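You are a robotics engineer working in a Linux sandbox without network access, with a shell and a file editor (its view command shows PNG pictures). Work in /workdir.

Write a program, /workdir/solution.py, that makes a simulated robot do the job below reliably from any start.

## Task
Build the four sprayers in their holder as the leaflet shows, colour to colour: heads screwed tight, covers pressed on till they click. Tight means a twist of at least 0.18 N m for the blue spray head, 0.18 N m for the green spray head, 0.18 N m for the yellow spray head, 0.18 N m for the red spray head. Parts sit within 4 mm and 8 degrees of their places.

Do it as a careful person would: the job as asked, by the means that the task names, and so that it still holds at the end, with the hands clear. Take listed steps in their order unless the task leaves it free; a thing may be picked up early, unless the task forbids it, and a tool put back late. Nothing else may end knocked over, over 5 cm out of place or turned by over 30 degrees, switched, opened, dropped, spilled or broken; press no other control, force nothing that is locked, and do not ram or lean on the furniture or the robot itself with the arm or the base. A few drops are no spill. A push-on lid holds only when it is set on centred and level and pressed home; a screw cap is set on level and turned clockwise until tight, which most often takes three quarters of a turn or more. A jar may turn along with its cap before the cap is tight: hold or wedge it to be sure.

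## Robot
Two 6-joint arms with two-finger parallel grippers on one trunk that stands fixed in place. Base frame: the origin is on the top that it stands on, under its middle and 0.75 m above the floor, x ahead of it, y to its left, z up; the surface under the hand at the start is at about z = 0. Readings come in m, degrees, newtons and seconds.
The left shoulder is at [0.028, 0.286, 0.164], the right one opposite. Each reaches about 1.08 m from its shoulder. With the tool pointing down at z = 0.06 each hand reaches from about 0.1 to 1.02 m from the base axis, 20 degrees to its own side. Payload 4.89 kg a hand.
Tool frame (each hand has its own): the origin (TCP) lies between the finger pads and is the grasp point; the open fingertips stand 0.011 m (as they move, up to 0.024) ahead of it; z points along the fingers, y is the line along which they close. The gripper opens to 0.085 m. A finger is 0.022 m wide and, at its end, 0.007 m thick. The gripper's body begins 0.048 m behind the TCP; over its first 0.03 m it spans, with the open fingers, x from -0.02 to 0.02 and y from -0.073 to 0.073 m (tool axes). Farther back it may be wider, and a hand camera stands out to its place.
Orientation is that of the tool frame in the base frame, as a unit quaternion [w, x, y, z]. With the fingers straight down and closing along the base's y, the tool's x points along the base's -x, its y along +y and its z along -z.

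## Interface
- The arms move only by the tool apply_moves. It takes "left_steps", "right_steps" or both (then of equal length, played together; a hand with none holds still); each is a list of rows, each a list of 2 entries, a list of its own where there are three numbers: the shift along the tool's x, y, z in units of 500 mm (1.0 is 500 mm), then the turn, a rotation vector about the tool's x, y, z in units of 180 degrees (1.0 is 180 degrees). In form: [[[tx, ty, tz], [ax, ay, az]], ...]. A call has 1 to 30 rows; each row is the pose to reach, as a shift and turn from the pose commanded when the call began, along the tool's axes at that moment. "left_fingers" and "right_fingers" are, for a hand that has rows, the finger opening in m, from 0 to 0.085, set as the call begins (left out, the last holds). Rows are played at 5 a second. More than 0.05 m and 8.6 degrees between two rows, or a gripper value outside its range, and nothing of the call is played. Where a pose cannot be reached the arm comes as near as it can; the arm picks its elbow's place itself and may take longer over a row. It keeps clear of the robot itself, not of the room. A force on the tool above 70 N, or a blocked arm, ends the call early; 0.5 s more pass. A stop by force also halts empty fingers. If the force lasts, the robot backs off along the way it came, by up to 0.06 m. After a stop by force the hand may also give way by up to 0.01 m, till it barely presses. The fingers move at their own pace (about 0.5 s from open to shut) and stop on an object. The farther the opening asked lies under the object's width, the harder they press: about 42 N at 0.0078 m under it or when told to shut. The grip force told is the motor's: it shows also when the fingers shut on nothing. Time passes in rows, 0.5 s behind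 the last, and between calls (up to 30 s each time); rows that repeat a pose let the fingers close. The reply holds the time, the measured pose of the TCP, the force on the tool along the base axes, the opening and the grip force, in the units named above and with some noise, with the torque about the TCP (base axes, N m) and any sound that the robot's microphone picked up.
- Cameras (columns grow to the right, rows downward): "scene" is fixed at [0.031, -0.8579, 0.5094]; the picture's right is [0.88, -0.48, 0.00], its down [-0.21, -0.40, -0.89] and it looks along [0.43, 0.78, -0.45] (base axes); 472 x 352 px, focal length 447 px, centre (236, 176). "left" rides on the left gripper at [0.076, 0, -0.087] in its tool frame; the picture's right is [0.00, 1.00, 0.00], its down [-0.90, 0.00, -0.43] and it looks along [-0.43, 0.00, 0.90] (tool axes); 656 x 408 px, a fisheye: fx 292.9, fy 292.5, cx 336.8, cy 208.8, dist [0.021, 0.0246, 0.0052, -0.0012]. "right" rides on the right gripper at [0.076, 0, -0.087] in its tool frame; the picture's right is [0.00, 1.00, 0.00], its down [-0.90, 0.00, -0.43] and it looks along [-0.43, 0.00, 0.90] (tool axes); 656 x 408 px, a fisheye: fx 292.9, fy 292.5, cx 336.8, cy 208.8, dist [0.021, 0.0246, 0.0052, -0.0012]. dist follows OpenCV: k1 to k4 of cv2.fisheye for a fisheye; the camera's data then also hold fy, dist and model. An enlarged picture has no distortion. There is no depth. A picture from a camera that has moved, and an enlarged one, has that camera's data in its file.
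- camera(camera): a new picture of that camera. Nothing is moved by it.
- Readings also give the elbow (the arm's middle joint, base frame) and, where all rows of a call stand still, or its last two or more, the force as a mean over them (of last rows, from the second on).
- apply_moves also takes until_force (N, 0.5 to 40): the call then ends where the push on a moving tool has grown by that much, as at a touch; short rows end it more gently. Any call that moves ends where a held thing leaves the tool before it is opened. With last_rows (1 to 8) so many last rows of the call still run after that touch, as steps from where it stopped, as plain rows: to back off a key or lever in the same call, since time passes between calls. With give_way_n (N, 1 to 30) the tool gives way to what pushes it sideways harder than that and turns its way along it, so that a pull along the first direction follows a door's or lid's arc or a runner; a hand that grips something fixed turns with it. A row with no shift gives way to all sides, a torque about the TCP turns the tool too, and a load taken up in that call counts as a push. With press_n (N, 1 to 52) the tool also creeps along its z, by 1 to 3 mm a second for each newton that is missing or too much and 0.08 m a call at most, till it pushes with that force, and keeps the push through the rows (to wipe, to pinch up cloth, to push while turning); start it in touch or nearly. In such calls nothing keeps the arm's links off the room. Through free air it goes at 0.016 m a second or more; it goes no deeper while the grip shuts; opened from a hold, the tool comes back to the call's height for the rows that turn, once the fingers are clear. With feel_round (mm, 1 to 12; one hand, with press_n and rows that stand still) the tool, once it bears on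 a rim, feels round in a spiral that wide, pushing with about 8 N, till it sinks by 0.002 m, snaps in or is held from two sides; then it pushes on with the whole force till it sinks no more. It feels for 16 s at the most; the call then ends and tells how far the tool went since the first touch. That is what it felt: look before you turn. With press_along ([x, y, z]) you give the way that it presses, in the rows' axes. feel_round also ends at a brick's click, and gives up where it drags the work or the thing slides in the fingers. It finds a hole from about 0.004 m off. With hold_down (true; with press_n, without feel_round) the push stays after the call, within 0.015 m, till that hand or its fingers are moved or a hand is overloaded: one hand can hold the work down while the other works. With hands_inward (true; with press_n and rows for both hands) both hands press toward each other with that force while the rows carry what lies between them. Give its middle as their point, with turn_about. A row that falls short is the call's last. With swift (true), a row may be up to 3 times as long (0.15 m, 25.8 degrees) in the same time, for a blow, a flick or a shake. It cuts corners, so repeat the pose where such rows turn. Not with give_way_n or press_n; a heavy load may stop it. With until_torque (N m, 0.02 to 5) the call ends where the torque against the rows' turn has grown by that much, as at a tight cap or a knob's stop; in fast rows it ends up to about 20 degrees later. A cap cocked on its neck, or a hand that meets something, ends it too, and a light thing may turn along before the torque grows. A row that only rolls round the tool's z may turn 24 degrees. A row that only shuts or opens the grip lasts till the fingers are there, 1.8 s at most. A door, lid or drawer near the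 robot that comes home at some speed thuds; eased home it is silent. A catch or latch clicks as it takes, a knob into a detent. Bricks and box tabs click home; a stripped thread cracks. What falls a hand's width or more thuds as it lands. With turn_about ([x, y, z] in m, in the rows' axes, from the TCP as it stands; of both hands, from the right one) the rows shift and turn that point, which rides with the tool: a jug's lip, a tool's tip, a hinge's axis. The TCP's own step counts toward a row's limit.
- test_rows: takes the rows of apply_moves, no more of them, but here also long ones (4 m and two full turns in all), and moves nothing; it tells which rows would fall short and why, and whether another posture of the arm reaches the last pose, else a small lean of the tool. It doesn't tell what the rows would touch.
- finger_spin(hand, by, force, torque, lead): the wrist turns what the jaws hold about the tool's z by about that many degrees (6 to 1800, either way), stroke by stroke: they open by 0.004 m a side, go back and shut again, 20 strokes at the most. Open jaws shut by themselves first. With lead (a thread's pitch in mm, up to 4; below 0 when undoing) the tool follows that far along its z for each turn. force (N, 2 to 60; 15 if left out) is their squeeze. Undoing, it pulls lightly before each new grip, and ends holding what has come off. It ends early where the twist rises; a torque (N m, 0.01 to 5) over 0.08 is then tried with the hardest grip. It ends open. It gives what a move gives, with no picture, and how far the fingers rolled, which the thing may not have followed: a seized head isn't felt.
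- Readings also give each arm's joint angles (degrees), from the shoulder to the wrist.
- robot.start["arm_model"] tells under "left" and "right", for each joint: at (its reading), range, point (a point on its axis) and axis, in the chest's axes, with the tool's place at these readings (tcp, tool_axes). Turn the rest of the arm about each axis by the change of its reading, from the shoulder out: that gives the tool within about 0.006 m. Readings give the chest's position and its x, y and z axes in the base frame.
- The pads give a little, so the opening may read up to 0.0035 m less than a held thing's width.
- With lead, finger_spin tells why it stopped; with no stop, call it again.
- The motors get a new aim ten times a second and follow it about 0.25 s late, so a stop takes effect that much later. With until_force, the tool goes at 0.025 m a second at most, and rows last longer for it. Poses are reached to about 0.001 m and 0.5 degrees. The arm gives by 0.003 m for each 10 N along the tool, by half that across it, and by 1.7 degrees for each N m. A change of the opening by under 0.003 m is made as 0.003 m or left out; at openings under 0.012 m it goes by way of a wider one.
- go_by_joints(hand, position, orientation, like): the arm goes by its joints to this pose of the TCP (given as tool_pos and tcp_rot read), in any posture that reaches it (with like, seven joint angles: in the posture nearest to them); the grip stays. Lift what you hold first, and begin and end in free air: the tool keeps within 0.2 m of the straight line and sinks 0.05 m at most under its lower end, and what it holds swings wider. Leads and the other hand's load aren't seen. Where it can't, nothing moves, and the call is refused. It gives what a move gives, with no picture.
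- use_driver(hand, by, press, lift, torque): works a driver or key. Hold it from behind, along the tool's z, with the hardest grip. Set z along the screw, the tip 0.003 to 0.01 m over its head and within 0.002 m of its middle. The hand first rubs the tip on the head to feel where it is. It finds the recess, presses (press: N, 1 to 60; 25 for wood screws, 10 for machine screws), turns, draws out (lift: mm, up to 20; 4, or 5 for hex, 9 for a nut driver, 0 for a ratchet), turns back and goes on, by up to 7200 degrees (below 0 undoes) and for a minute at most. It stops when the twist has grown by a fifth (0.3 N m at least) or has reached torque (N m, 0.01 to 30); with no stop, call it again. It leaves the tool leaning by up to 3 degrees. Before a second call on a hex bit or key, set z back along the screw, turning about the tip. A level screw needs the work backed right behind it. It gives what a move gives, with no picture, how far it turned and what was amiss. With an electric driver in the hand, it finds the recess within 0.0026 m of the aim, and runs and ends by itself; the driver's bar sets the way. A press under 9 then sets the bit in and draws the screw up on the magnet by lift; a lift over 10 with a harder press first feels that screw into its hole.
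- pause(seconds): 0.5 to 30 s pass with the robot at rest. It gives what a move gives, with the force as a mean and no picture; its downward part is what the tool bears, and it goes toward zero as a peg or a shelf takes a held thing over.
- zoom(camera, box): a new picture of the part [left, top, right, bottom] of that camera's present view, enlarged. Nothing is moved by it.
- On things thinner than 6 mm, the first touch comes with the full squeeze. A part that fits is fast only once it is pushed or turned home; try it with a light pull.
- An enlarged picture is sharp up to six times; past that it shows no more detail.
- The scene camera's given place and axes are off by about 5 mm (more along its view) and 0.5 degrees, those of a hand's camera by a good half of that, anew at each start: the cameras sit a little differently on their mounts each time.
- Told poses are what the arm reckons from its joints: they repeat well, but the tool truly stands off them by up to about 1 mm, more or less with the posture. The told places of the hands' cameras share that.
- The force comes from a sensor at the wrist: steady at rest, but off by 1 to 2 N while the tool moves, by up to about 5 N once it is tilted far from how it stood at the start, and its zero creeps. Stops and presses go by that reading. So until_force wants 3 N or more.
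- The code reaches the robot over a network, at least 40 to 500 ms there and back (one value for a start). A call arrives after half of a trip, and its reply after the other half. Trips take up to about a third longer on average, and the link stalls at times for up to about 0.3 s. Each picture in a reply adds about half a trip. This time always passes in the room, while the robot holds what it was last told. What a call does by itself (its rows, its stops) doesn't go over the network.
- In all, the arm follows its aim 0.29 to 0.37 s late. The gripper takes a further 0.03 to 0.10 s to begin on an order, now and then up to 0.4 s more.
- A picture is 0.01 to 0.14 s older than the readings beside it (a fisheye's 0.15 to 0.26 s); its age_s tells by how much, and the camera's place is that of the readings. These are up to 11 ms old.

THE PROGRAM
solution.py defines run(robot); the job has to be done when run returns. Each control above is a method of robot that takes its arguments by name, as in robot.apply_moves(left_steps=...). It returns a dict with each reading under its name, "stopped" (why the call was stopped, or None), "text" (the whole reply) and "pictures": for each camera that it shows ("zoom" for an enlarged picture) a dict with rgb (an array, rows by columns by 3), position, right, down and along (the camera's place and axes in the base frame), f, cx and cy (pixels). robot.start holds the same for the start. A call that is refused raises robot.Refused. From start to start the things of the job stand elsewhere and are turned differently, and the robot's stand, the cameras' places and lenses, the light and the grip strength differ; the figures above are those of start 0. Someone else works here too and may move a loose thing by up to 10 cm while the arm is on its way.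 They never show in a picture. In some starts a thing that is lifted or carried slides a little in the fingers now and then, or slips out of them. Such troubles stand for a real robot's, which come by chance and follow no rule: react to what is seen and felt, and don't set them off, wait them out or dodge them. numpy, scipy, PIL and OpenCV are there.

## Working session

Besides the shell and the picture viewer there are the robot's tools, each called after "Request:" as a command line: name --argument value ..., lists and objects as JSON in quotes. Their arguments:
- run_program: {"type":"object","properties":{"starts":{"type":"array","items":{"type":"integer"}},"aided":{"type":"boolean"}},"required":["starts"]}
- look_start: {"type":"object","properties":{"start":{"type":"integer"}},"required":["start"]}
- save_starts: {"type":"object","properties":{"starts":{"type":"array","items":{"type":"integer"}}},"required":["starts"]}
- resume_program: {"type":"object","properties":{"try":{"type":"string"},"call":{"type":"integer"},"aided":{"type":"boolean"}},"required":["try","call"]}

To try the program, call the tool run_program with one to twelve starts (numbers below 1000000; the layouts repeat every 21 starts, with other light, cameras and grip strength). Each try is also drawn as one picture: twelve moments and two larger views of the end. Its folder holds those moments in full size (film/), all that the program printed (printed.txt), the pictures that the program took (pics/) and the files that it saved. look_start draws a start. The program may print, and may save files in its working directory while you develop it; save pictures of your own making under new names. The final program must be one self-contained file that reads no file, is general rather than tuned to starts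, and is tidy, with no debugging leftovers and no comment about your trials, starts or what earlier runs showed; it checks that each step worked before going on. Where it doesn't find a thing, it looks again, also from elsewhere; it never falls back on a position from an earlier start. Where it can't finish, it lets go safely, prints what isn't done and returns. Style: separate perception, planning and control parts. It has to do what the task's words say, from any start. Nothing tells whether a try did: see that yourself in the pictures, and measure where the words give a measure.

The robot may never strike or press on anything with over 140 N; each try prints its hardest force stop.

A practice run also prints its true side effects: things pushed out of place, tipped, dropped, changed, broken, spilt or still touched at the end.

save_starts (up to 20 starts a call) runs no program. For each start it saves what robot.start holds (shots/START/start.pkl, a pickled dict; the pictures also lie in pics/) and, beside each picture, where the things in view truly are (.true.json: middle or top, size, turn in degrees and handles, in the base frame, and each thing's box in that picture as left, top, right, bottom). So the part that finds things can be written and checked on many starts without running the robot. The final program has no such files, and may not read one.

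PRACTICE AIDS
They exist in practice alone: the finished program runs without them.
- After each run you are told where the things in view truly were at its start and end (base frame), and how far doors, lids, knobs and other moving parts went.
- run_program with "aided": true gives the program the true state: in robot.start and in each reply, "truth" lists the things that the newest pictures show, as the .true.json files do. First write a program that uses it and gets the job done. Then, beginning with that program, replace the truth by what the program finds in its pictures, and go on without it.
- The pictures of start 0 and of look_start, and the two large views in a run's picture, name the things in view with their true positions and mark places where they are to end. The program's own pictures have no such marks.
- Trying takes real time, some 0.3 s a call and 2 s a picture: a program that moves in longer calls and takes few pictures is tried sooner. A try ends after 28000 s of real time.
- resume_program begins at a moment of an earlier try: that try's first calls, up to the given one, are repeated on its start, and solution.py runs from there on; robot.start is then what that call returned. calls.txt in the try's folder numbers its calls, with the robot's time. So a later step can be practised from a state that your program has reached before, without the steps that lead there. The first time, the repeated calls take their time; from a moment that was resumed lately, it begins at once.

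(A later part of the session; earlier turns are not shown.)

Request:
run_program --starts '[9,13]' --aided true

```text
start 9: the program ran to its end; ended at 4551 s after 1421 calls; force stops 0; side effects: none; picture: runs/021_start9/film.png
truly, at the start (base frame, m): blue label bottle middle [0.267, -0.061, 0.073], turned 42.0 degrees; blue neck ring middle [0.258, -0.156, 0.006], turned 124.0 degrees; dip tube middle [0.267, -0.38, 0.083], turned -90.0 degrees; green label bottle middle [0.422, 0.07, 0.073], turned -21.0 degrees; green neck ring middle [0.467, -0.206, 0.006], turned -163.0 degrees; dip tube middle [0.336, -0.38, 0.083], turned -90.0 degrees; yellow label bottle middle [0.431, -0.538, 0.073], turned -96.0 degrees; yellow neck ring middle [0.221, -0.256, 0.006], turned -150.0 degrees; dip tube middle [0.403, -0.38, 0.083], turned -90.0 degrees; red label bottle middle [0.431, -0.05, 0.073], turned -103.0 degrees; red neck ring middle [0.47, -0.445, 0.006], turned 94.0 degrees; dip tube middle [0.472, -0.38, 0.083], turned -90.0 degrees; blue spray head middle [0.394, 0.178, 0.029], turned 86.0 degrees; blue pump cover middle [0.095, 0.177, 0.008], turned 130.0 degrees; green spray head middle [0.295, 0.234, 0.037], turned -56.0 degrees; green pump cover middle [0.38, 0.336, 0.008], turned 110.0 degrees
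truly, at the end (base frame, m): blue label bottle middle [0.345, 0.095, 0.079], turned 88.0 degrees; blue neck ring middle [0.346, 0.097, 0.128], turned 161.0 degrees; dip tube middle [0.128, -0.143, 0.042], turned 114.0 degrees; green label bottle middle [0.345, -0.015, 0.079], turned -92.0 degrees; green neck ring middle [0.344, -0.014, 0.128], turned -130.0 degrees; dip tube middle [0.345, -0.016, 0.091], turned -70.0 degrees; yellow label bottle middle [0.345, -0.125, 0.079], turned -90.0 degrees; yellow neck ring middle [0.345, -0.124, 0.128], turned -124.0 degrees; dip tube middle [0.344, -0.125, 0.091], turned 35.0 degrees; red label bottle middle [0.118, -0.149, 0.04], turned 109.0 degrees; red neck ring middle [0.159, -0.125, 0.044], turned -119.0 degrees; dip tube middle [0.345, 0.095, 0.091], turned -21.0 degrees; blue spray head middle [0.344, 0.084, 0.163], turned -96.0 degrees; blue pump cover middle [0.095, 0.177, 0.008], turned 130.0 degrees; green spray head middle [0.344, -0.026, 0.163], turned -94.0 degrees; green pump cover middle [0.38, 0.336, 0.008], turned 110.0 degrees
Setback with a dip tube: the left arm did not arrive: stopped in row 3 (left hand): the held thing left the tool; the commanded pose is now the measured one.
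Setback with a dip tube: the fingers did not close on the dip tube as they should.
Setback with a dip tube: the right arm did not arrive: stopped in row 3 (right hand): the held thing left the tool; the commanded pose is now the measured one.
Setback with a dip tube: the right arm did not arrive: stopped in row 3 (right hand): the held thing left the tool; the commanded pose is now the measured one.
Setback with a dip tube: the right arm did not arrive: stopped in row 3 (right hand): the held thing left the tool; the commanded pose is now the measured one.
Setback with a spray head: the red spray head does not go onto its seat.
Setback with a spray head: the green spray head does not go onto its seat.
Setback with a spray head: the green spray head does not go onto its seat.
Setback with a spray head: the blue spray head does not go onto its seat.
Setback with a spray head: the blue spray head is no longer where it was.
Setback with a spray head: the blue spray head does not go onto its seat.
Setback with a pump cover: the left arm did not arrive: it fell short.
Setback with a pump cover: the red spray head is not in its place.
Setback with a pump cover: the red spray head is nowhere to be seen.
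Setback with a pump cover: the red pump cover is nowhere to be seen.
Setback with a pump cover: the red pump cover is nowhere to be seen.
Setback with a pump cover: the red pump cover is nowhere to be seen.
Setback with a pump cover: the red pump cover is nowhere to be seen.
Setback with a pump cover: the red pump cover is nowhere to be seen.
Setback with a pump cover: the red pump cover is nowhere to be seen.
Setback with a pump cover: the red pump cover is nowhere to be seen.
Setback with a pump cover: the red pump cover is nowhere to be seen.
Setback with a pump cover: the red pump cover is nowhere to be seen.
Setback with a pump cover: the red pump cover is nowhere to be seen.
Setback with a pump cover: the red pump cover is nowhere to be seen.
Setback with a pump cover: the red pump cover is nowhere to be seen.
Stopped: the red pump cover is nowhere to be seen.
Not fitted: red spray head, blue pump cover, green pump cover, yellow pump cover, red pump cover.
calls 1421 cpu 1865

start 13: the program ran to its end; ended at 1525 s after 513 calls; force stops 0; side effects: none; picture: runs/021_start13/film.png
truly, at the start (base frame, m): blue label bottle middle [0.405, 0.077, 0.073], turned 17.0 degrees; blue neck ring middle [0.224, 0.013, 0.006], turned -167.0 degrees; dip tube middle [0.217, -0.23, 0.083], turned -90.0 degrees; green label bottle middle [0.275, 0.507, 0.073], turned -178.0 degrees; green neck ring middle [0.048, -0.192, 0.006], turned -70.0 degrees; dip tube middle [0.286, -0.23, 0.083], turned -90.0 degrees; yellow label bottle middle [0.163, -0.096, 0.073], turned 175.0 degrees; yellow neck ring middle [0.101, 0.115, 0.006], turned 67.0 degrees; dip tube middle [0.353, -0.23, 0.083], turned -90.0 degrees; red label bottle middle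 [0.381, 0.254, 0.073], turned 1.0 degrees; red neck ring middle [0.325, -0.326, 0.006], turned -25.0 degrees; dip tube middle [0.422, -0.23, 0.083], turned -90.0 degrees; blue spray head middle [0.514, 0.366, 0.029], turned -107.0 degrees; blue pump cover middle [0.231, 0.343, 0.008], turned 17.0 degrees; green spray head middle [0.406, 0.172, 0.029], turned -153.0 degrees; green pump cover middle [0.059, 0.228, 0.008], turned -80.0 degrees
truly, at the end (base frame, m): blue label bottle middle [0.405, 0.077, 0.073], turned 17.0 degrees; blue neck ring middle [0.224, 0.013, 0.006], turned -167.0 degrees; dip tube middle [0.217, -0.23, 0.083], turned -90.0 degrees; green label bottle middle [0.496, -0.169, 0.032], turned -20.0 degrees; green neck ring middle [0.048, -0.192, 0.006], turned -70.0 degrees; dip tube middle [0.286, -0.23, 0.083], turned -90.0 degrees; yellow label bottle middle [0.296, 0.026, 0.079], turned -90.0 degrees; yellow neck ring middle [0.101, 0.115, 0.006], turned 67.0 degrees; dip tube middle [0.353, -0.23, 0.083], turned -90.0 degrees; red label bottle middle [0.295, -0.084, 0.079], turned -90.0 degrees; red neck ring middle [0.325, -0.326, 0.006], turned -25.0 degrees; dip tube middle [0.422, -0.23, 0.083], turned -90.0 degrees; blue spray head middle [0.514, 0.366, 0.029], turned -107.0 degrees; blue pump cover middle [0.231, 0.343, 0.008], turned 17.0 degrees; green spray head middle [0.406, 0.172, 0.029], turned -153.0 degrees; green pump cover middle [0.059, 0.228, 0.008], turned -80.0 degrees
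Setback with a bottle: the green bottle does not go onto its seat.
Setback with a bottle: the green bottle does not go onto its seat.
Setback with a bottle: the green bottle does not go onto its seat.
Setback with a bottle: the green bottle does not go onto its seat.
Setback with a bottle: the green bottle does not go onto its seat.
Setback with a bottle: the green bottle does not go onto its seat.
Setback with a bottle: the green bottle does not go onto its seat.
Setback with a bottle: the green bottle does not go onto its seat.
Setback with a bottle: the green bottle does not go onto its seat.
Setback with a bottle: the green bottle does not go onto its seat.
Setback with a bottle: the green bottle does not go onto its seat.
Setback with a bottle: the green bottle does not go onto its seat.
Setback with a bottle: the green bottle does not go onto its seat.
Setback with a bottle: the green bottle does not go onto its seat.
Setback with a bottle: the green bottle does not go onto its seat.
Stopped: the green bottle does not go onto its seat.
While clearing the right hand: the right arm did not arrive: stopped in row 18 (right hand): the held thing left the tool; the commanded pose is now the measured one.
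Not fitted: blue bottle, green bottle, blue neck ring, green neck ring, yellow neck ring, red neck ring, blue dip tube, green dip tube, yellow dip tube, red dip tube, blue spray head, green spray head, yellow spray head, red spray head, blue pump cover, green pump cover, yellow pump cover, red pump cover.
calls 513 cpu 36
```

```bash
cd /workdir && head -150 runs/021_start13/log.txt | cut -c1-250 | tail -110
```

```text
  #38 t81 l 7  [83.4 112.4 324.7] yaw -114.7 F [0.1 0.2 -0.8] Tz 0.00 w 85.3 0 q -55   head pan, tilt: [9.5, 65.3]
  #39 t84 r 15 {'right_fingers': 0.064} [381.4 253.7 181.7] yaw 1.1 F [-0.4 -0.9 -0.1] Tz 0.00 w 63.9 0 q 53   head pan, tilt: [9.5, 65.3]
  #40 zoom right
     fit red bottle 50/61 moved [0.4 -1.0 0.0] [0.0 0.0 -0.1] ERR [0.3 -0.7 0.0] yaw -0.0 tilt 0.0/0
     fit green spray head 65/71 moved [0.2 -0.1 0.0] [0.0 -0.0 0.2] ERR [0.0 0.2 -0.3] yaw 0.5 tilt 0.0/0
  #41 t86 r 1  [381.6 253.6 183.2] yaw 1.1 F [-0.8 -0.8 0.0] Tz 0.00 w 63.9 0 q 53   head pan, tilt: [9.5, 65.3]
  #42 t90 r 16 {'until_force': 5} [381.3 253.4 105.0] yaw 0.7 F [0.3 -0.2 -0.3] Tz 0.01 w 63.9 0 q 53   head pan, tilt: [9.5, 65.3]
  #43 t92 r 1 {'right_fingers': 0.0} [381.7 253.2 105.7] yaw 0.8 F [0.1 0.1 2.6] Tz 0.00 w 41.1 37 q 53   head pan, tilt: [9.5, 65.3]
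  #44 t94 r 6  [381.2 252.9 281.9] yaw 0.8 F [-0.7 -0.6 -0.2] Tz -0.01 w 41.1 38 q 53   head pan, tilt: [9.5, 65.3]
  #45 t98 r 16  [293.6 -82.9 171.6] yaw -90.2 F [0.7 -0.4 -1.0] Tz 0.00 w 41.1 37 q 126   head pan, tilt: [9.5, 65.3]
  #46 zoom right
     fit red bottle 55/65 moved [0.6 -0.1 -0.0] [-0.0 0.0 0.2] ERR [-0.5 0.7 0.5] yaw 0.6 tilt 0.0/0
  #47 t99 r 1  [295.1 -83.8 171.3] yaw -89.7 F [0.0 -0.8 -0.7] Tz 0.01 w 41.1 37 q 126   head pan, tilt: [9.5, 65.3]
  #48 t100 r 2  [295.4 -84.6 159.9] yaw -89.7 F [-0.1 0.2 -0.6] Tz 0.02 w 41.1 37 q 126   head pan, tilt: [9.5, 65.3]
  #49 t103 r 11 {'until_force': 4} [295.2 -84.6 111.8] yaw -89.7 F [-0.6 -0.5 1.0] Tz 0.03 w 41.1 37 q 126 stopped in row 11 (right hand): the force on the tool changed by as much as was asked; the commanded pose now lies on the row's line, as far al
  #50 t104 r 1 {'right_fingers': 0.064} [295.2 -84.6 111.7] yaw -89.7 F [-0.1 -0.5 -0.3] Tz 0.02 w 63.9 0 q 126   head pan, tilt: [9.5, 65.3]
  #51 t106 r 3  [295.0 -84.8 205.5] yaw -89.7 F [0.3 -0.9 -0.3] Tz -0.03 w 63.9 0 q 126   head pan, tilt: [9.5, 65.3]
  #52 zoom right
     fit red bottle 47/60 moved [-2.0 -0.3 0.0] [0.0 0.0 0.4] ERR [-1.9 -0.3 0.6] yaw 0.5 tilt 0.0/0
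== advance bottle ['yellow', 'green', 'blue'] after call 52 cpu 25
-- pick yellow bottle [164 -94 73] left cost 0.3 slant 0 w 44 open 64 release 64 to [294.7 26.2 6.2]
  #53 t112 r 26  [-142.1 -184.9 323.9] yaw 14.7 F [0.0 -0.1 -0.2] Tz 0.01 w 63.9 0 q 90   head pan, tilt: [9.5, 65.3]
  #54 t116 l 16 {'left_fingers': 0.064} [163.9 -94.5 181.8] yaw -6.2 F [0.0 0.5 -0.1] Tz 0.02 w 64.3 0 q 58   head pan, tilt: [9.5, 65.3]
  #55 zoom left
     fit yellow bottle 48/59 moved [-0.6 1.1 0.0] [-0.0 -0.0 -0.0] ERR [0.1 2.8 -0.0] yaw -1.0 tilt 0.0/0
     fit blue neck ring 160/160 moved [0.2 0.1 0.0] [-0.0 0.0 0.7] ERR [0.0 1.3 -0.5] yaw 0.0 tilt 0.0/0
  #56 t118 l 1  [162.8 -93.5 182.0] yaw -5.8 F [-0.5 0.7 0.7] Tz 0.02 w 64.3 0 q 58   head pan, tilt: [9.5, 65.3]
  #57 t122 l 16 {'until_force': 5} [163.3 -92.9 105.6] yaw -5.8 F [0.2 -0.1 0.1] Tz 0.02 w 64.3 0 q 58   head pan, tilt: [9.5, 65.3]
  #58 t123 l 1 {'left_fingers': 0.0} [163.1 -92.8 106.1] yaw -6.1 F [0.0 -0.2 2.1] Tz 0.02 w 41.1 38 q 58   head pan, tilt: [9.5, 65.3]
  #59 t125 l 6  [163.2 -92.6 282.6] yaw -6.1 F [0.1 0.1 -1.1] Tz 0.01 w 41.1 37 q 58   head pan, tilt: [9.5, 65.3]
  #60 t130 l 16  [294.4 26.4 171.9] yaw 90.0 F [-0.6 -0.5 -0.3] Tz 0.03 w 41.1 38 q 132   head pan, tilt: [9.5, 65.3]
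  #61 zoom left
     fit yellow bottle 56/62 moved [-0.1 0.3 -0.0] [0.0 0.0 0.1] ERR [-0.8 0.5 0.8] yaw -0.1 tilt 0.2/1
  #62 t131 l 1  [295.6 25.6 170.6] yaw 90.0 F [-0.5 -0.2 -0.4] Tz 0.02 w 41.1 38 q 132   head pan, tilt: [9.5, 65.3]
  #63 t132 l 2  [294.4 26.5 159.9] yaw 90.0 F [0.0 0.0 -0.3] Tz 0.03 w 41.1 37 q 132   head pan, tilt: [9.5, 65.3]
  #64 t135 l 11 {'until_force': 4} [294.5 26.0 112.3] yaw 90.0 F [0.2 -0.1 0.9] Tz 0.03 w 41.1 37 q 132 stopped in row 11 (left hand): the force on the tool changed by as much as was asked; the commanded pose now lies on the row's line, as far along 
  #65 t136 l 1 {'left_fingers': 0.064} [294.5 26.1 112.3] yaw 90.0 F [0.3 0.1 -0.2] Tz 0.01 w 63.9 0 q 132   head pan, tilt: [9.5, 65.3]
  #66 t138 l 3  [294.4 26.7 206.3] yaw 90.0 F [-0.1 -0.4 -0.8] Tz 0.00 w 63.9 0 q 132   head pan, tilt: [9.5, 65.3]
  #67 zoom left
     fit yellow bottle 47/60 moved [-1.2 0.3 0.0] [0.0 -0.0 -1.0] ERR [-2.9 0.5 1.2] yaw -1.0 tilt 0.1/0
== advance bottle ['green', 'blue'] after call 67 cpu 26
-- pick green bottle [275 508 73] left cost 1.7 slant 0 w 44 open 64 release 64 to [294.7 135.8 6.2]
  #68 t142 l 16 {'left_fingers': 0.064} [273.5 506.7 184.3] yaw -177.7 F [-0.2 -0.5 -0.3] Tz 0.03 w 63.9 0 q 125   head pan, tilt: [9.5, 65.3]
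  #69 zoom left
     fit green bottle 48/59 moved [-0.8 -1.3 0.0] [-0.0 0.0 -1.0] ERR [-0.5 -0.6 0.0] yaw -0.6 tilt 0.0/0
     fit red spray head 46/47 moved [-1.2 1.0 0.0] [-0.0 0.0 0.7] 
  #70 t143 l 1  [274.6 507.2 182.2] yaw -178.2 F [-0.1 -0.4 0.2] Tz 0.02 w 63.9 0 q 124   head pan, tilt: [9.5, 65.3]
  #71 t147 l 16 {'until_force': 5} [275.1 506.6 105.1] yaw -178.7 F [-0.3 -0.4 -0.3] Tz 0.00 w 63.9 0 q 124   head pan, tilt: [9.5, 65.3]
  #72 t149 l 1 {'left_fingers': 0.0} [275.2 506.8 105.9] yaw -178.7 F [-0.5 -0.2 2.1] Tz 0.01 w 41.1 38 q 124   head pan, tilt: [9.5, 65.3]
  #73 t151 l 6  [273.9 506.3 282.0] yaw -178.7 F [-0.2 -0.1 -1.0] Tz 0.01 w 41.1 38 q 124   head pan, tilt: [9.5, 65.3]
  #74 t154 l 14  [294.6 135.5 172.6] yaw 89.8 F [-0.1 -0.2 -0.4] Tz 0.01 w 40.8 39 q 119   head pan, tilt: [9.5, 65.3]
  #75 zoom left
     fit green bottle 53/62 moved [0.6 0.4 0.0] [-0.0 -0.0 0.0] ERR [-0.8 -1.2 4.5] yaw -0.2 tilt 0.2/0
  #76 t155 l 1  [295.7 136.9 171.9] yaw 89.8 F [0.1 0.0 -0.3] Tz 0.02 w 40.8 38 q 119   head pan, tilt: [9.5, 65.3]
  #77 t157 l 2  [294.9 136.7 158.7] yaw 90.2 F [-0.5 0.0 -1.0] Tz 0.02 w 40.8 38 q 119   head pan, tilt: [9.5, 65.3]
  #78 t158 l 10 {'until_force': 4} [294.8 135.9 140.9] yaw 90.2 F [-0.4 -1.4 -1.7] Tz -0.02 w 40.8 38 q 119 stopped in row 6 (left hand): the force on the tool changed by as much as was asked; the commanded pose now lies on the row's line, as far alo
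  #79 t178 l 2 {'press_n': 8, 'feel_round': 3} [293.2 133.5 116.3] yaw 90.4 F [-3.3 1.6 14.1] Tz -0.03 w 41.1 39 q 120   the left tool went since the first touch: [-0.0019, -0.002, 0.0] head pan, tilt: [9.5, 65.3]
  #80 t179 l 2 {'until_force': 4} [293.6 133.3 116.5] yaw 91.3 F [-0.7 -0.1 0.6] Tz -0.03 w 40.8 39 q 121 stopped in row 2 (left hand): the force on the tool changed by as much as was asked; the commanded pose now lies on the row's line, as far along
  #81 t197 l 2 {'press_n': 8, 'feel_round': 3} [292.1 135.0 116.2] yaw 91.9 F [2.1 -5.0 5.4] Tz -0.16 w 40.8 38 q 122   the left tool went since the first touch: [-0.0007, 0.0012, 0.0] head pan, tilt: [9.5, 65.3]
  #82 t198 l 2  [291.1 136.6 167.7] yaw 91.8 F [-0.4 0.0 -0.7] Tz 0.01 w 40.8 38 q 122   head pan, tilt: [9.5, 65.3]
  #83 t199 l 2  [295.2 136.0 171.5] yaw 89.8 F [-0.4 0.3 -1.4] Tz 0.00 w 40.8 38 q 119   head pan, tilt: [9.5, 65.3]
  #84 zoom left
     fit green bottle 54/62 moved [0.2 -0.0 0.0] [-0.0 -0.0 0.0] ERR [-1.1 -1.0 5.4] yaw -0.2 tilt 0.4/1
  #85 t200 l 1  [295.1 137.3 171.3] yaw 90.3 F [-1.2 0.1 -1.2] Tz 0.01 w 40.8 39 q 119   head pan, tilt: [9.5, 65.3]
  #86 t201 l 2  [294.5 136.4 159.1] yaw 89.8 F [-0.6 -0.1 -0.3] Tz 0.01 w 40.8 38 q 118   head pan, tilt: [9.5, 65.3]
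  #87 t204 l 10 {'until_force': 4} [295.1 136.1 119.2] yaw 89.8 F [0.2 0.0 0.8] Tz 0.02 w 40.8 38 q 118 stopped in row 10 (left hand): the force on the tool changed by as much as was asked; the commanded pose now lies on the row's line, as far along 
  #88 t221 l 2 {'press_n': 8, 'feel_round': 3} [296.2 135.0 118.8] yaw 88.5 F [0.4 1.9 5.7] Tz 0.01 w 40.8 38 q 118   the left tool went since the first touch: [0.0011, -0.0011, -0.0003] head pan, tilt: [9.5, 65.3]
  #89 t223 l 2  [296.4 135.0 168.4] yaw 89.6 F [-0.8 0.0 -0.8] Tz 0.02 w 40.8 39 q 118   head pan, tilt: [9.5, 65.3]
!! TROUBLE the green bottle does not go onto its seat
  #90 t224 l 5  [295.9 135.3 313.7] yaw 89.6 F [-0.4 -0.1 -0.6] Tz 0.01 w 40.8 38 q 118   head pan, tilt: [9.5, 65.3]
  #91 t228 l 16  [560.6 -240.3 169.6] yaw 29.9 F [-0.8 -0.1 -0.7] Tz 0.04 w 40.8 38 q 74   head pan, tilt: [9.5, 65.3]
  #92 zoom left
     fit green bottle 52/62 moved [1.2 0.4 0.0] [-0.0 -0.0 -0.0] ERR [-2.6 -0.5 6.5] yaw -0.1 tilt 0.2/0
  #93 t230 l 2  [562.5 -239.7 125.9] yaw 30.0 F [-0.6 -0.4 -0.1] Tz 0.02 w 40.8 38 q 73   head pan, tilt: [9.5, 65.3]
  #94 t231 l 5 {'until_force': 3} [562.4 -240.2 112.4] yaw 30.0 F [-0.2 -0.8 0.8] Tz 0.02 w 40.8 38 q 73 stopped in row 5 (left hand): the force on the tool changed by as much as was asked; the commanded pose now lies on the row's line, as far along 
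  #95 t232 l 1 {'left_fingers': 0.064} [562.4 -240.2 112.4] yaw 30.0 F [-0.4 -0.5 0.1] Tz 0.00 w 63.9 0 q 73   head pan, tilt: [9.5, 65.3]
  #96 t234 l 3  [562.1 -239.8 206.7] yaw 30.0 F [-0.3 0.2 -0.7] Tz -0.01 w 63.9 0 q 73   head pan, tilt: [9.5, 65.3]
  #97 t235 l 1  [562.2 -239.8 222.8] yaw 30.0 F [-0.5 -0.1 -0.6] Tz 0.01 w 63.9 0 q 73   head pan, tilt: [9.5, 65.3]
== advance bottle ['green', 'blue'] after call 97 cpu 26
-- pick green bottle [560 -241 80] right cost 0.0 slant 0 w 44 open 64 release 64 to [294.7 135.8 6.2]
  #98 t240 l 20  [397.4 284.1 623.9] yaw 73.4 F [-0.4 0.1 -0.6] Tz 0.02 w 63.9 0 q 74   head pan, tilt: [9.5, 65.3]
  #99 t246 r 27 {'right_fingers': 0.064} [560.0 -240.0 189.1] yaw 29.9 F [-0.1 -1.0 0.2] Tz 0.00 w 63.9 0 q -25   head pan, tilt: [9.5, 65.3]
  #100 zoom right
     fit green bottle 55/62 moved [1.3 -0.3 0.0] [0.0 -0.0 0.2] ERR [-1.5 -0.9 7.3] yaw 0.2 tilt 0.1/0
  #101 t248 r 1  [561.8 -241.2 190.1] yaw 30.4 F [-0.4 -0.8 -0.5] Tz -0.01 w 63.9 0 q -26   head pan, tilt: [9.5, 65.3]
  #102 t252 r 16 {'until_force': 5} [561.7 -240.8 112.1] yaw 30.4 F [0.2 -0.4 0.1] Tz 0.00 w 63.9 0 q -25   head pan, tilt: [9.5, 65.3]
  #103 t253 r 1 {'right_fingers': 0.0} [561.5 -240.7 113.0] yaw 30.1 F [-0.2 -0.8 2.7] Tz 0.00 w 40.8 38 q -25   head pan, tilt: [9.5, 65.3]
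  #104 t255 r 5  [561.1 -240.7 282.8] yaw 30.1 F [0.0 -0.7 -1.3] Tz -0.03 w 40.8 39 q -25   head pan, tilt: [9.5, 65.3]
  #105 t260 r 20  [294.3 136.1 171.9] yaw 90.2 F [-0.1 -1.3 -0.7] Tz 0.00 w 40.8 39 q -36   head pan, tilt: [9.5, 65.3]
  #106 zoom right
     fit green bottle 48/62 moved [1.0 1.1 0.0] [-0.0 -0.0 0.1] ERR [-0.8 -2.8 7.8] yaw 0.1 tilt 0.1/1
  #107 t261 r 1  [296.5 136.2 170.8] yaw 90.2 F [-0.6 -0.9 -0.9] Tz 0.00 w 40.8 38 q -36   head pan, tilt: [9.5, 65.3]
  #108 t262 r 2  [295.3 136.5 159.8] yaw 90.2 F [0.1 -0.2 0.0] Tz 0.01 w 40.8 38 q -36   head pan, tilt: [9.5, 65.3]
  #109 t264 r 11 {'until_force': 4} [295.6 136.7 147.0] yaw 90.2 F [-0.3 -1.0 1.1] Tz 0.01 w 40.8 38 q -36 stopped in row 5 (right hand): the force on the tool changed by as much as was asked; the commanded pose now lies on the row's line, as far alo
  #110 t269 r 2 {'press_n': 8, 'feel_round': 3} [294.7 133.7 119.1] yaw 89.5 F [0.0 -0.3 0.6] Tz 0.02 w 40.8 39 q -35 stopped in row 2 (right hand): it sank and bears again, or is held from two sides; the commanded pose is now the measured one  the r
  #111 t270 r 2 {'until_force': 4} [294.7 133.8 119.1] yaw 89.5 F [-0.2 -0.5 0.6] Tz 0.02 w 40.8 38 q -35 stopped in row 2 (right hand): the force on the tool changed by as much as was asked; the commanded pose now lies on the row's line, as far alon
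  #112 t278 r 2 {'press_n': 8, 'feel_round': 3} [296.0 130.3 119.9] yaw 91.5 F [-0.5 -0.6 0.8] Tz -0.03 w 40.8 39 q -38 stopped in row 2 (right hand): it sank and bears again, or is held from two sides; the commanded pose is now the measured one  the
  #113 t279 r 2  [296.2 130.7 171.0] yaw 91.5 F [-0.6 -0.1 -1.2] Tz -0.01 w 40.8 39 q -38   head pan, tilt: [9.5, 65.3]
  #114 t280 r 2  [295.1 136.5 170.9] yaw 90.0 F [0.8 -0.9 -0.9] Tz 0.00 w 40.8 38 q -36   head pan, tilt: [9.5, 65.3]
  #115 zoom right
     fit green bottle 33/75 moved [0.5 1.3 0.0] [-0.0 -0.0 0.4] ERR [-2.3 -3.1 7.8] yaw -0.5 tilt 0.2/1
     fit green bottle 50/61 moved [0.8 -0.6 -2.3] [-0.0 -2.4 0.2] ERR [-0.4 -2.8 10.0] yaw -0.3 tilt 2.2/1
  #116 t281 r 1  [295.3 138.2 169.8] yaw 90.3 F [0.4 -0.6 -1.4] Tz 0.01 w 40.8 38 q -36   head pan, tilt: [9.5, 65.3]
  #117 t282 r 2  [295.1 138.5 156.3] yaw 90.3 F [-0.7 -0.6 -0.8] Tz 0.03 w 40.8 38 q -36   head pan, tilt: [9.5, 65.3]
  #118 t284 r 10 {'until_force': 4} [295.4 137.5 145.3] yaw 90.4 F [-0.6 -2.6 -0.1] Tz -0.04 w 40.8 38 q -36 stopped in row 5 (right hand): the force on the tool changed by as much as was asked; the commanded pose now lies on the row's line, as far a
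  #119 t288 r 2 {'press_n': 8, 'feel_round': 3} [295.7 136.6 119.7] yaw 90.2 F [0.5 -0.8 0.5] Tz 0.00 w 40.8 39 q -35 stopped in row 2 (right hand): it sank and bears again, or is held from two sides; the commanded pose is now the measured one  the r
  #120 t289 r 3 {'until_force': 4} [295.7 136.5 119.7] yaw 90.2 F [0.5 -0.7 0.8] Tz 0.01 w 40.8 38 q -35 stopped in row 2 (right hand): the force on the tool changed by as much as was asked; the commanded pose now lies on the row's line, as far along
  #121 t306 r 2 {'press_n': 8, 'feel_round': 3} [296.3 133.9 118.9] yaw 90.7 F [-1.6 0.2 9.1] Tz 0.04 w 41.1 39 q -36   the right tool went since the first touch: [0.0006, -0.0027, -0.0006] head pan, tilt: [9.5, 65.3]
  #122 t308 r 2  [296.8 133.5 165.0] yaw 90.5 F [0.3 -0.8 -0.7] Tz -0.01 w 40.8 38 q -36   head pan, tilt: [9.5, 65.3]
!! TROUBLE the green bottle does not go onto its seat
```

View /workdir/runs/021_start9/film.png

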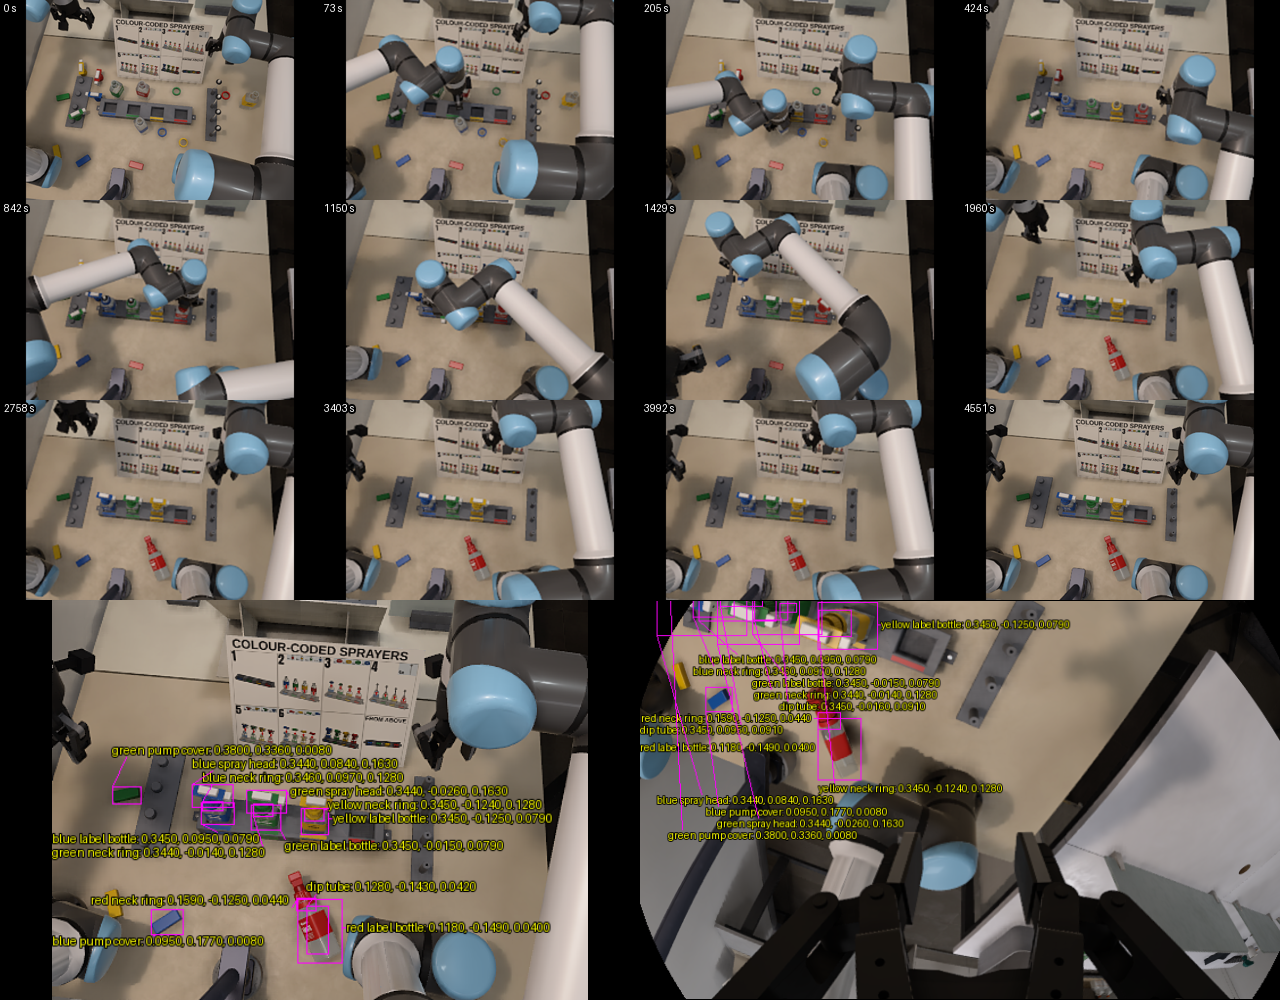

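```bash
cd /workdir && wc -l src/*.py exp/debug.py && cat src/j_job.py
```

```text
   100 src/a_geometry.py
   131 src/b_shapes.py
   231 src/c_models.py
   221 src/d_vision.py
    99 src/e_fit.py
   311 src/f_world.py
   187 src/g1_planning.py
   210 src/g2_transfer.py
   125 src/h_control.py
   131 src/i_cell.py
   268 src/j_job.py
    75 exp/debug.py
  2089 total


class Builder:
    """Puts the sprayers together, step by step as the leaflet shows."""

    CLEAR_HEIGHT = 0.175   # above this, nothing that lies or stands about is in the way
    WINDING = 630          # how far a head turns from being set on until it is well tight
    THREAD = 6 * MM        # how far above its seat a head meets the thread

    def __init__(self, cell):
        self.cell, self.world = cell, cell.world

    def build(self):
        self.cell.survey()
        for kind in STEPS:
            setbacks = 0
            while pending := [colour for colour in COLOURS[::-1] if not self.done(kind, colour)]:
                try:
                    self.advance(kind, pending)
                except Trouble as trouble:
                    setbacks += 1
                    print(f"Setback with a {kind.name}: {trouble}.")
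                    if setbacks > 14:
                        raise
                    self.recover()

    def done(self, kind, colour):
        part = self.world.part(kind, colour)
        return part is not None and part.fitted

    def seats(self, kind, colour):
        seat = self.world.seat(kind, colour)
        return twins(kind, seat @ turn(Z, self.WINDING) if kind is HEAD else seat)

    def advance(self, kind, pending):
        """Fits one more part of a kind, or else does something that makes that possible."""
        world, linkages = self.world, self.cell.linkages
        wanted = [(part, colour) for colour in pending for part in world.parts
                  if part.kind is kind and not part.fitted and (kind is TUBE or part.colour == colour)]
        for part in [*(part for part in world.missing if part.last_seen is not None), *(part for part, _ in wanted)]:
            if part.pose is None:
                self.cell.search(part)
        wanted = [(part, colour) for part, colour in wanted if part.pose is not None]
        for part, colour in wanted:
            if transfer := plan_transfer(world, linkages, part, self.seats(kind, colour), True):
                return self.mount(self.pick(transfer), transfer, colour)
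        for part, colour in wanted:
            if transfer := plan_detour(world, linkages, part, self.seats(kind, colour)) or plan_clearing(world, linkages, part):
                return self.set_down(self.pick(transfer), transfer)
        raise Trouble("no hand can get at it")

    def pick(self, transfer):
        """Takes a part as planned, looking again on the way. Returns the arm that holds it."""
        cell, part, grip = self.cell, transfer.part, transfer.grip
        arm = cell.arm_of(transfer.linkage)
        pose, end = part.pose @ grip.tool, transfer.goal @ grip.tool
        above = shift(*way_out(part, pose)) @ pose
        afar = cell.space(arm, (part,), alone=True).reach(above, pose[:3, 3] - 0.16 * pose[:3, 2] - above[:3, 3],
                                                          hand_with(transfer.opening), 0.012)
        if afar[2, 3] > above[2, 3] + 0.04 and above[2, 3] < self.CLEAR_HEIGHT:
            cell.travel(arm, afar, transfer.opening, then=[pose, shift(z=0.08) @ end, end])
            self.check_on(arm, part, 58)
            pose = part.pose @ grip.tool
            arm.line(shift(*way_out(part, pose)) @ pose, settle=1)
        else:
            cell.travel(arm, above, transfer.opening, then=[pose, shift(z=0.08) @ end, end])
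        self.check_on(arm, part, 50)
        pose, way = part.pose @ grip.tool, way_out(part, part.pose @ grip.tool)
        if cell.space(arm, (part,)).along(run_of(pose, way), hand_with(transfer.opening), -FAR) < -0.5 * MM:
            raise Trouble(f"the way to the {part} is no longer free")
        arm.play([shift(*way) @ pose])
        arm.feel(pose, 5)
        if separation(arm.pose, pose)[0] > 2.5 * MM:
            part.forget()
            raise Trouble(f"the fingers met something on their way to the {part}")
        arm.set_fingers(0)
        if not arm.pinches(grip.width):
            part.forget()
            arm.set_fingers(transfer.opening)
            raise Trouble(f"the fingers did not close on the {part} as they should")
        arm.load, arm.grip = part, grip
        cell.rise(arm, self.CLEAR_HEIGHT)
        return arm

    def check_on(self, arm, part, field):
        """Makes sure that a part and its neighbours still are where they were seen."""
        self.world.review([self.cell.look(arm, part.centre, field)], part.centre, 0.13)
        if part.pose is None:
            raise Trouble(f"the {part} is no longer where it was")

    def look_at_load(self, arm, points=()):
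        """A view of the part in the hand and of some more points. Corrects how the part is held."""
        part = arm.load
        view = self.cell.look(arm, [*part.corners, *points], 40)
        pose = fit_in_hand(part, arm.pose, view) if arm.pinches(arm.grip.width) else None
        if pose is None:
            raise Trouble(f"the {part} is not held as it was taken")
        part.pose, arm.grip = pose, arm.grip._replace(tool=inverse(pose) @ arm.pose)
        return view

    def let_go(self, arm, opening):
        part = arm.load
        arm.set_fingers(opening)
        arm.load = None
        self.cell.rise(arm, max(self.CLEAR_HEIGHT, part.corners[:, 2].max() + 0.035), without=(part,))

    def set_down(self, arm, transfer):
        """Lays the part in the hand on a free spot."""
        part = arm.load
        self.cell.travel(arm, shift(z=LIFT) @ transfer.goal @ arm.grip.tool)
        self.look_at_load(arm)
        pose = transfer.goal @ arm.grip.tool
        arm.line(shift(z=0.02) @ pose)
        arm.feel(shift(z=-3 * MM) @ pose, 3)
        part.pose = shift(*(part.pose - transfer.goal)[:2, 3]) @ transfer.goal
        self.let_go(arm, transfer.release)

    def landmark(self, kind, colour):
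        """The thing in sight that tells best where a part of a kind has to go."""
        base = {TUBE: RING, HEAD: TUBE, COVER: HEAD}.get(kind)
        return self.world.part(base, colour) if base else self.world.holder

    def aim(self, arm, goal, colour):
        """Looks at the part in the hand and at its seat together. Returns the seat as that picture has it."""
        cell, kind = self.cell, arm.load.kind
        above = shift(z=kind.rise) @ goal @ arm.grip.tool
        space, landmark = cell.space(arm, alone=True), self.landmark(kind, colour)
        aside = shift(*-0.07 * unit(above[:3, 0] * [1, 1, 0]) + 0.02 * Z) @ above
        if kind in (BOTTLE, TUBE) or space.along(np.array([above, between(above, aside, 0.5), aside]), arm.hand) < 5 * MM:
            aside = above
        cell.travel(arm, aside, then=[goal @ arm.grip.tool])
        view = self.look_at_load(arm, [goal[:3, 3] + side for side in 0.03 * np.array([X, -X, Y, -Y])])
        before = landmark.pose
        if landmark is self.world.holder:
            return goal
        if self.world.refit(landmark, [view], leeway((2, 2, 0.01), (0.01, 0.01, 3)), (4, 2, 1)) is False:
            landmark.forget()
            raise Trouble(f"the {landmark} is not in its place")
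        if kind is COVER:
            return landmark.pose @ inverse(before) @ goal
        return shift(*landmark.pose[:2, 3] - goal[:2, 3]) @ goal if kind is HEAD else goal

    def lower(self, arm, seat, slack):
        """Lowers the part in the hand into its seat, feeling for the way if it catches. True if it got there."""
        part = arm.load
        target = seat @ arm.grip.tool
        arm.line(shift(z=part.kind.rise) @ target)
        arm.line(shift(z=part.kind.rise - 0.012) @ target, settle=1)
        for _ in range(4):
            arm.feel(shift(z=seat[2, 3] - part.pose[2, 3] - 2 * MM) @ arm.pose)
            if part.pose[2, 3] - seat[2, 3] < slack:
                return True
            height = part.pose[2, 3]
            arm.press(8, 2, feel_round=3)
            if part.pose[2, 3] - seat[2, 3] < slack:
                return True
            if height - part.pose[2, 3] < MM:
                break
        arm.line(shift(z=seat[2, 3] + part.kind.rise - part.pose[2, 3]) @ arm.pose)
        return False

    def mount(self, arm, transfer, colour):
        """Fits the part in the hand onto the sprayer of a colour, and checks that it is there."""
        part, kind = arm.load, arm.load.kind
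        self.cell.link.sounds = ""
        for _ in range(2):
            seat = self.aim(arm, transfer.goal, colour)
            if self.lower(arm, seat, {HEAD: self.THREAD + 2 * MM, COVER: 4 * MM}.get(kind, 2.5 * MM)):
                break
        else:
            raise Trouble(f"the {part} does not go onto its seat")
        if kind is HEAD:
            seat = self.screw(arm, seat, transfer.release)
        if kind is COVER:
            self.click(arm)
        part.pose = seat
        self.let_go(arm, transfer.release)
        view = self.cell.look(arm, part.corners)
        seen = self.world.refit(part, [view], leeway((2, 2, 0.01), (0.01, 0.01, 3)), (4, 2, 1))
        distance, angle = misfit(kind, part.pose, seat)
        if seen is False or distance > 3.5 * MM or angle > 7:
            part.forget()
            raise Trouble(f"the {part} does not sit as it should")
        part.fitted, part.colour = True, colour

    def click(self, arm):
        """Presses the cover in the hand until it clicks."""
        for force in 24, 32, 42:
            arm.press(force, 6)
            if "snap" in self.cell.link.sounds or "click" in self.cell.link.sounds:
                return
        raise Trouble(f"the {arm.load} does not click")

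    def screw(self, arm, start, opening):
        """Screws the head in the hand tight, stroke by stroke. Returns its pose."""
        head, turned = arm.load, 0.0
        axis = shift(*start[:3, 3])

        def wind(angle, step, **options):
            before, count = arm.pose, int(abs(angle) / step) + 1
            stopped = arm.play([axis @ turn(Z, -angle * (k + 1) / count) @ inverse(axis) @ before for k in range(count)], **options)
            return stopped, -heading(arm.pose @ inverse(before))

        def twist():
            self.cell.link.call("pause", seconds=0.5)
            return arm.reading("ft_torque")[2] - idle

        idle, firm = arm.reading("ft_torque")[2], False
        while not firm:
            if turned > self.WINDING + 120 or not arm.pinches(arm.grip.width):
                raise Trouble(f"the {head} does not get tight")
            room, left = winding_room(arm.linkage, arm.joints), self.WINDING - 40 - turned
            if room < (15 if left > 1 else 60) or (left < 165 and room < left + 60 and room < 140):
                self.regrip(arm, opening)
                continue
            if left > 1:
                stopped, angle = wind(min(room, left, 165), 8, press_n=5, until_torque=0.25)
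            else:
                stopped, angle = wind(min(room, 45), 1.5, press_n=5, until_torque=0.15)
            turned += angle
            firm = bool(stopped) and twist() > 0.12
        while (torque := twist()) < 0.3 or (torque < 0.6 and turned < self.WINDING - 2):
            if turned > self.WINDING + 120:
                raise Trouble(f"the {head} does not get tight")
            turned += wind(3, 1.5)[1]
        return start @ turn(Z, -turned)

    def regrip(self, arm, opening):
        """Lets go of the head, winds the wrist back by half a turn, and takes the head again."""
        head, grip, low = arm.load, arm.grip, arm.pose
        axis = shift(*head.pose[:3, 3])
        arm.set_fingers(opening)
        arm.load = None
        high = shift(z=0.04) @ low
        arm.move([high, high, *(axis @ turn(Z, angle) @ inverse(axis) @ high for angle in np.linspace(0, 180, 24)[1:])])
        target = axis @ turn(Z, 180) @ inverse(axis) @ low
        arm.feel(target)
        if separation(arm.pose, target)[0] > 3 * MM:
            raise Trouble(f"the fingers met something on their way to the {head}")
        arm.set_fingers(0)
        arm.load, arm.grip = head, grip._replace(tool=inverse(head.pose) @ arm.pose)

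    def recover(self):
        """Brings both hands, empty, up into free air."""
        for arm in self.cell.arms:
            part = arm.load
            try:
                if part and arm.opening > 5 * MM:
                    self.cell.rise(arm, self.CLEAR_HEIGHT + 0.03)
                    if transfer := plan_release(self.world, arm.linkage, part, arm.grip):
                        self.set_down(arm, transfer)
                elif part:
                    arm.load = None
                    part.forget()
                self.cell.rise(arm, self.CLEAR_HEIGHT + 0.03)
            except Trouble as trouble:
                print(f"While clearing the {arm.side} hand: {trouble}.")


def run(robot):
    builder = Builder(Cell(robot))
    try:
        builder.build()
    except Trouble as trouble:
        print(f"Stopped: {trouble}.")
    builder.recover()
    undone = [f"{colour} {kind.name}" for kind in STEPS for colour in COLOURS if not builder.done(kind, colour)]
    print("Not fitted: " + ", ".join(undone) + "." if undone else "All four sprayers are built.")
```

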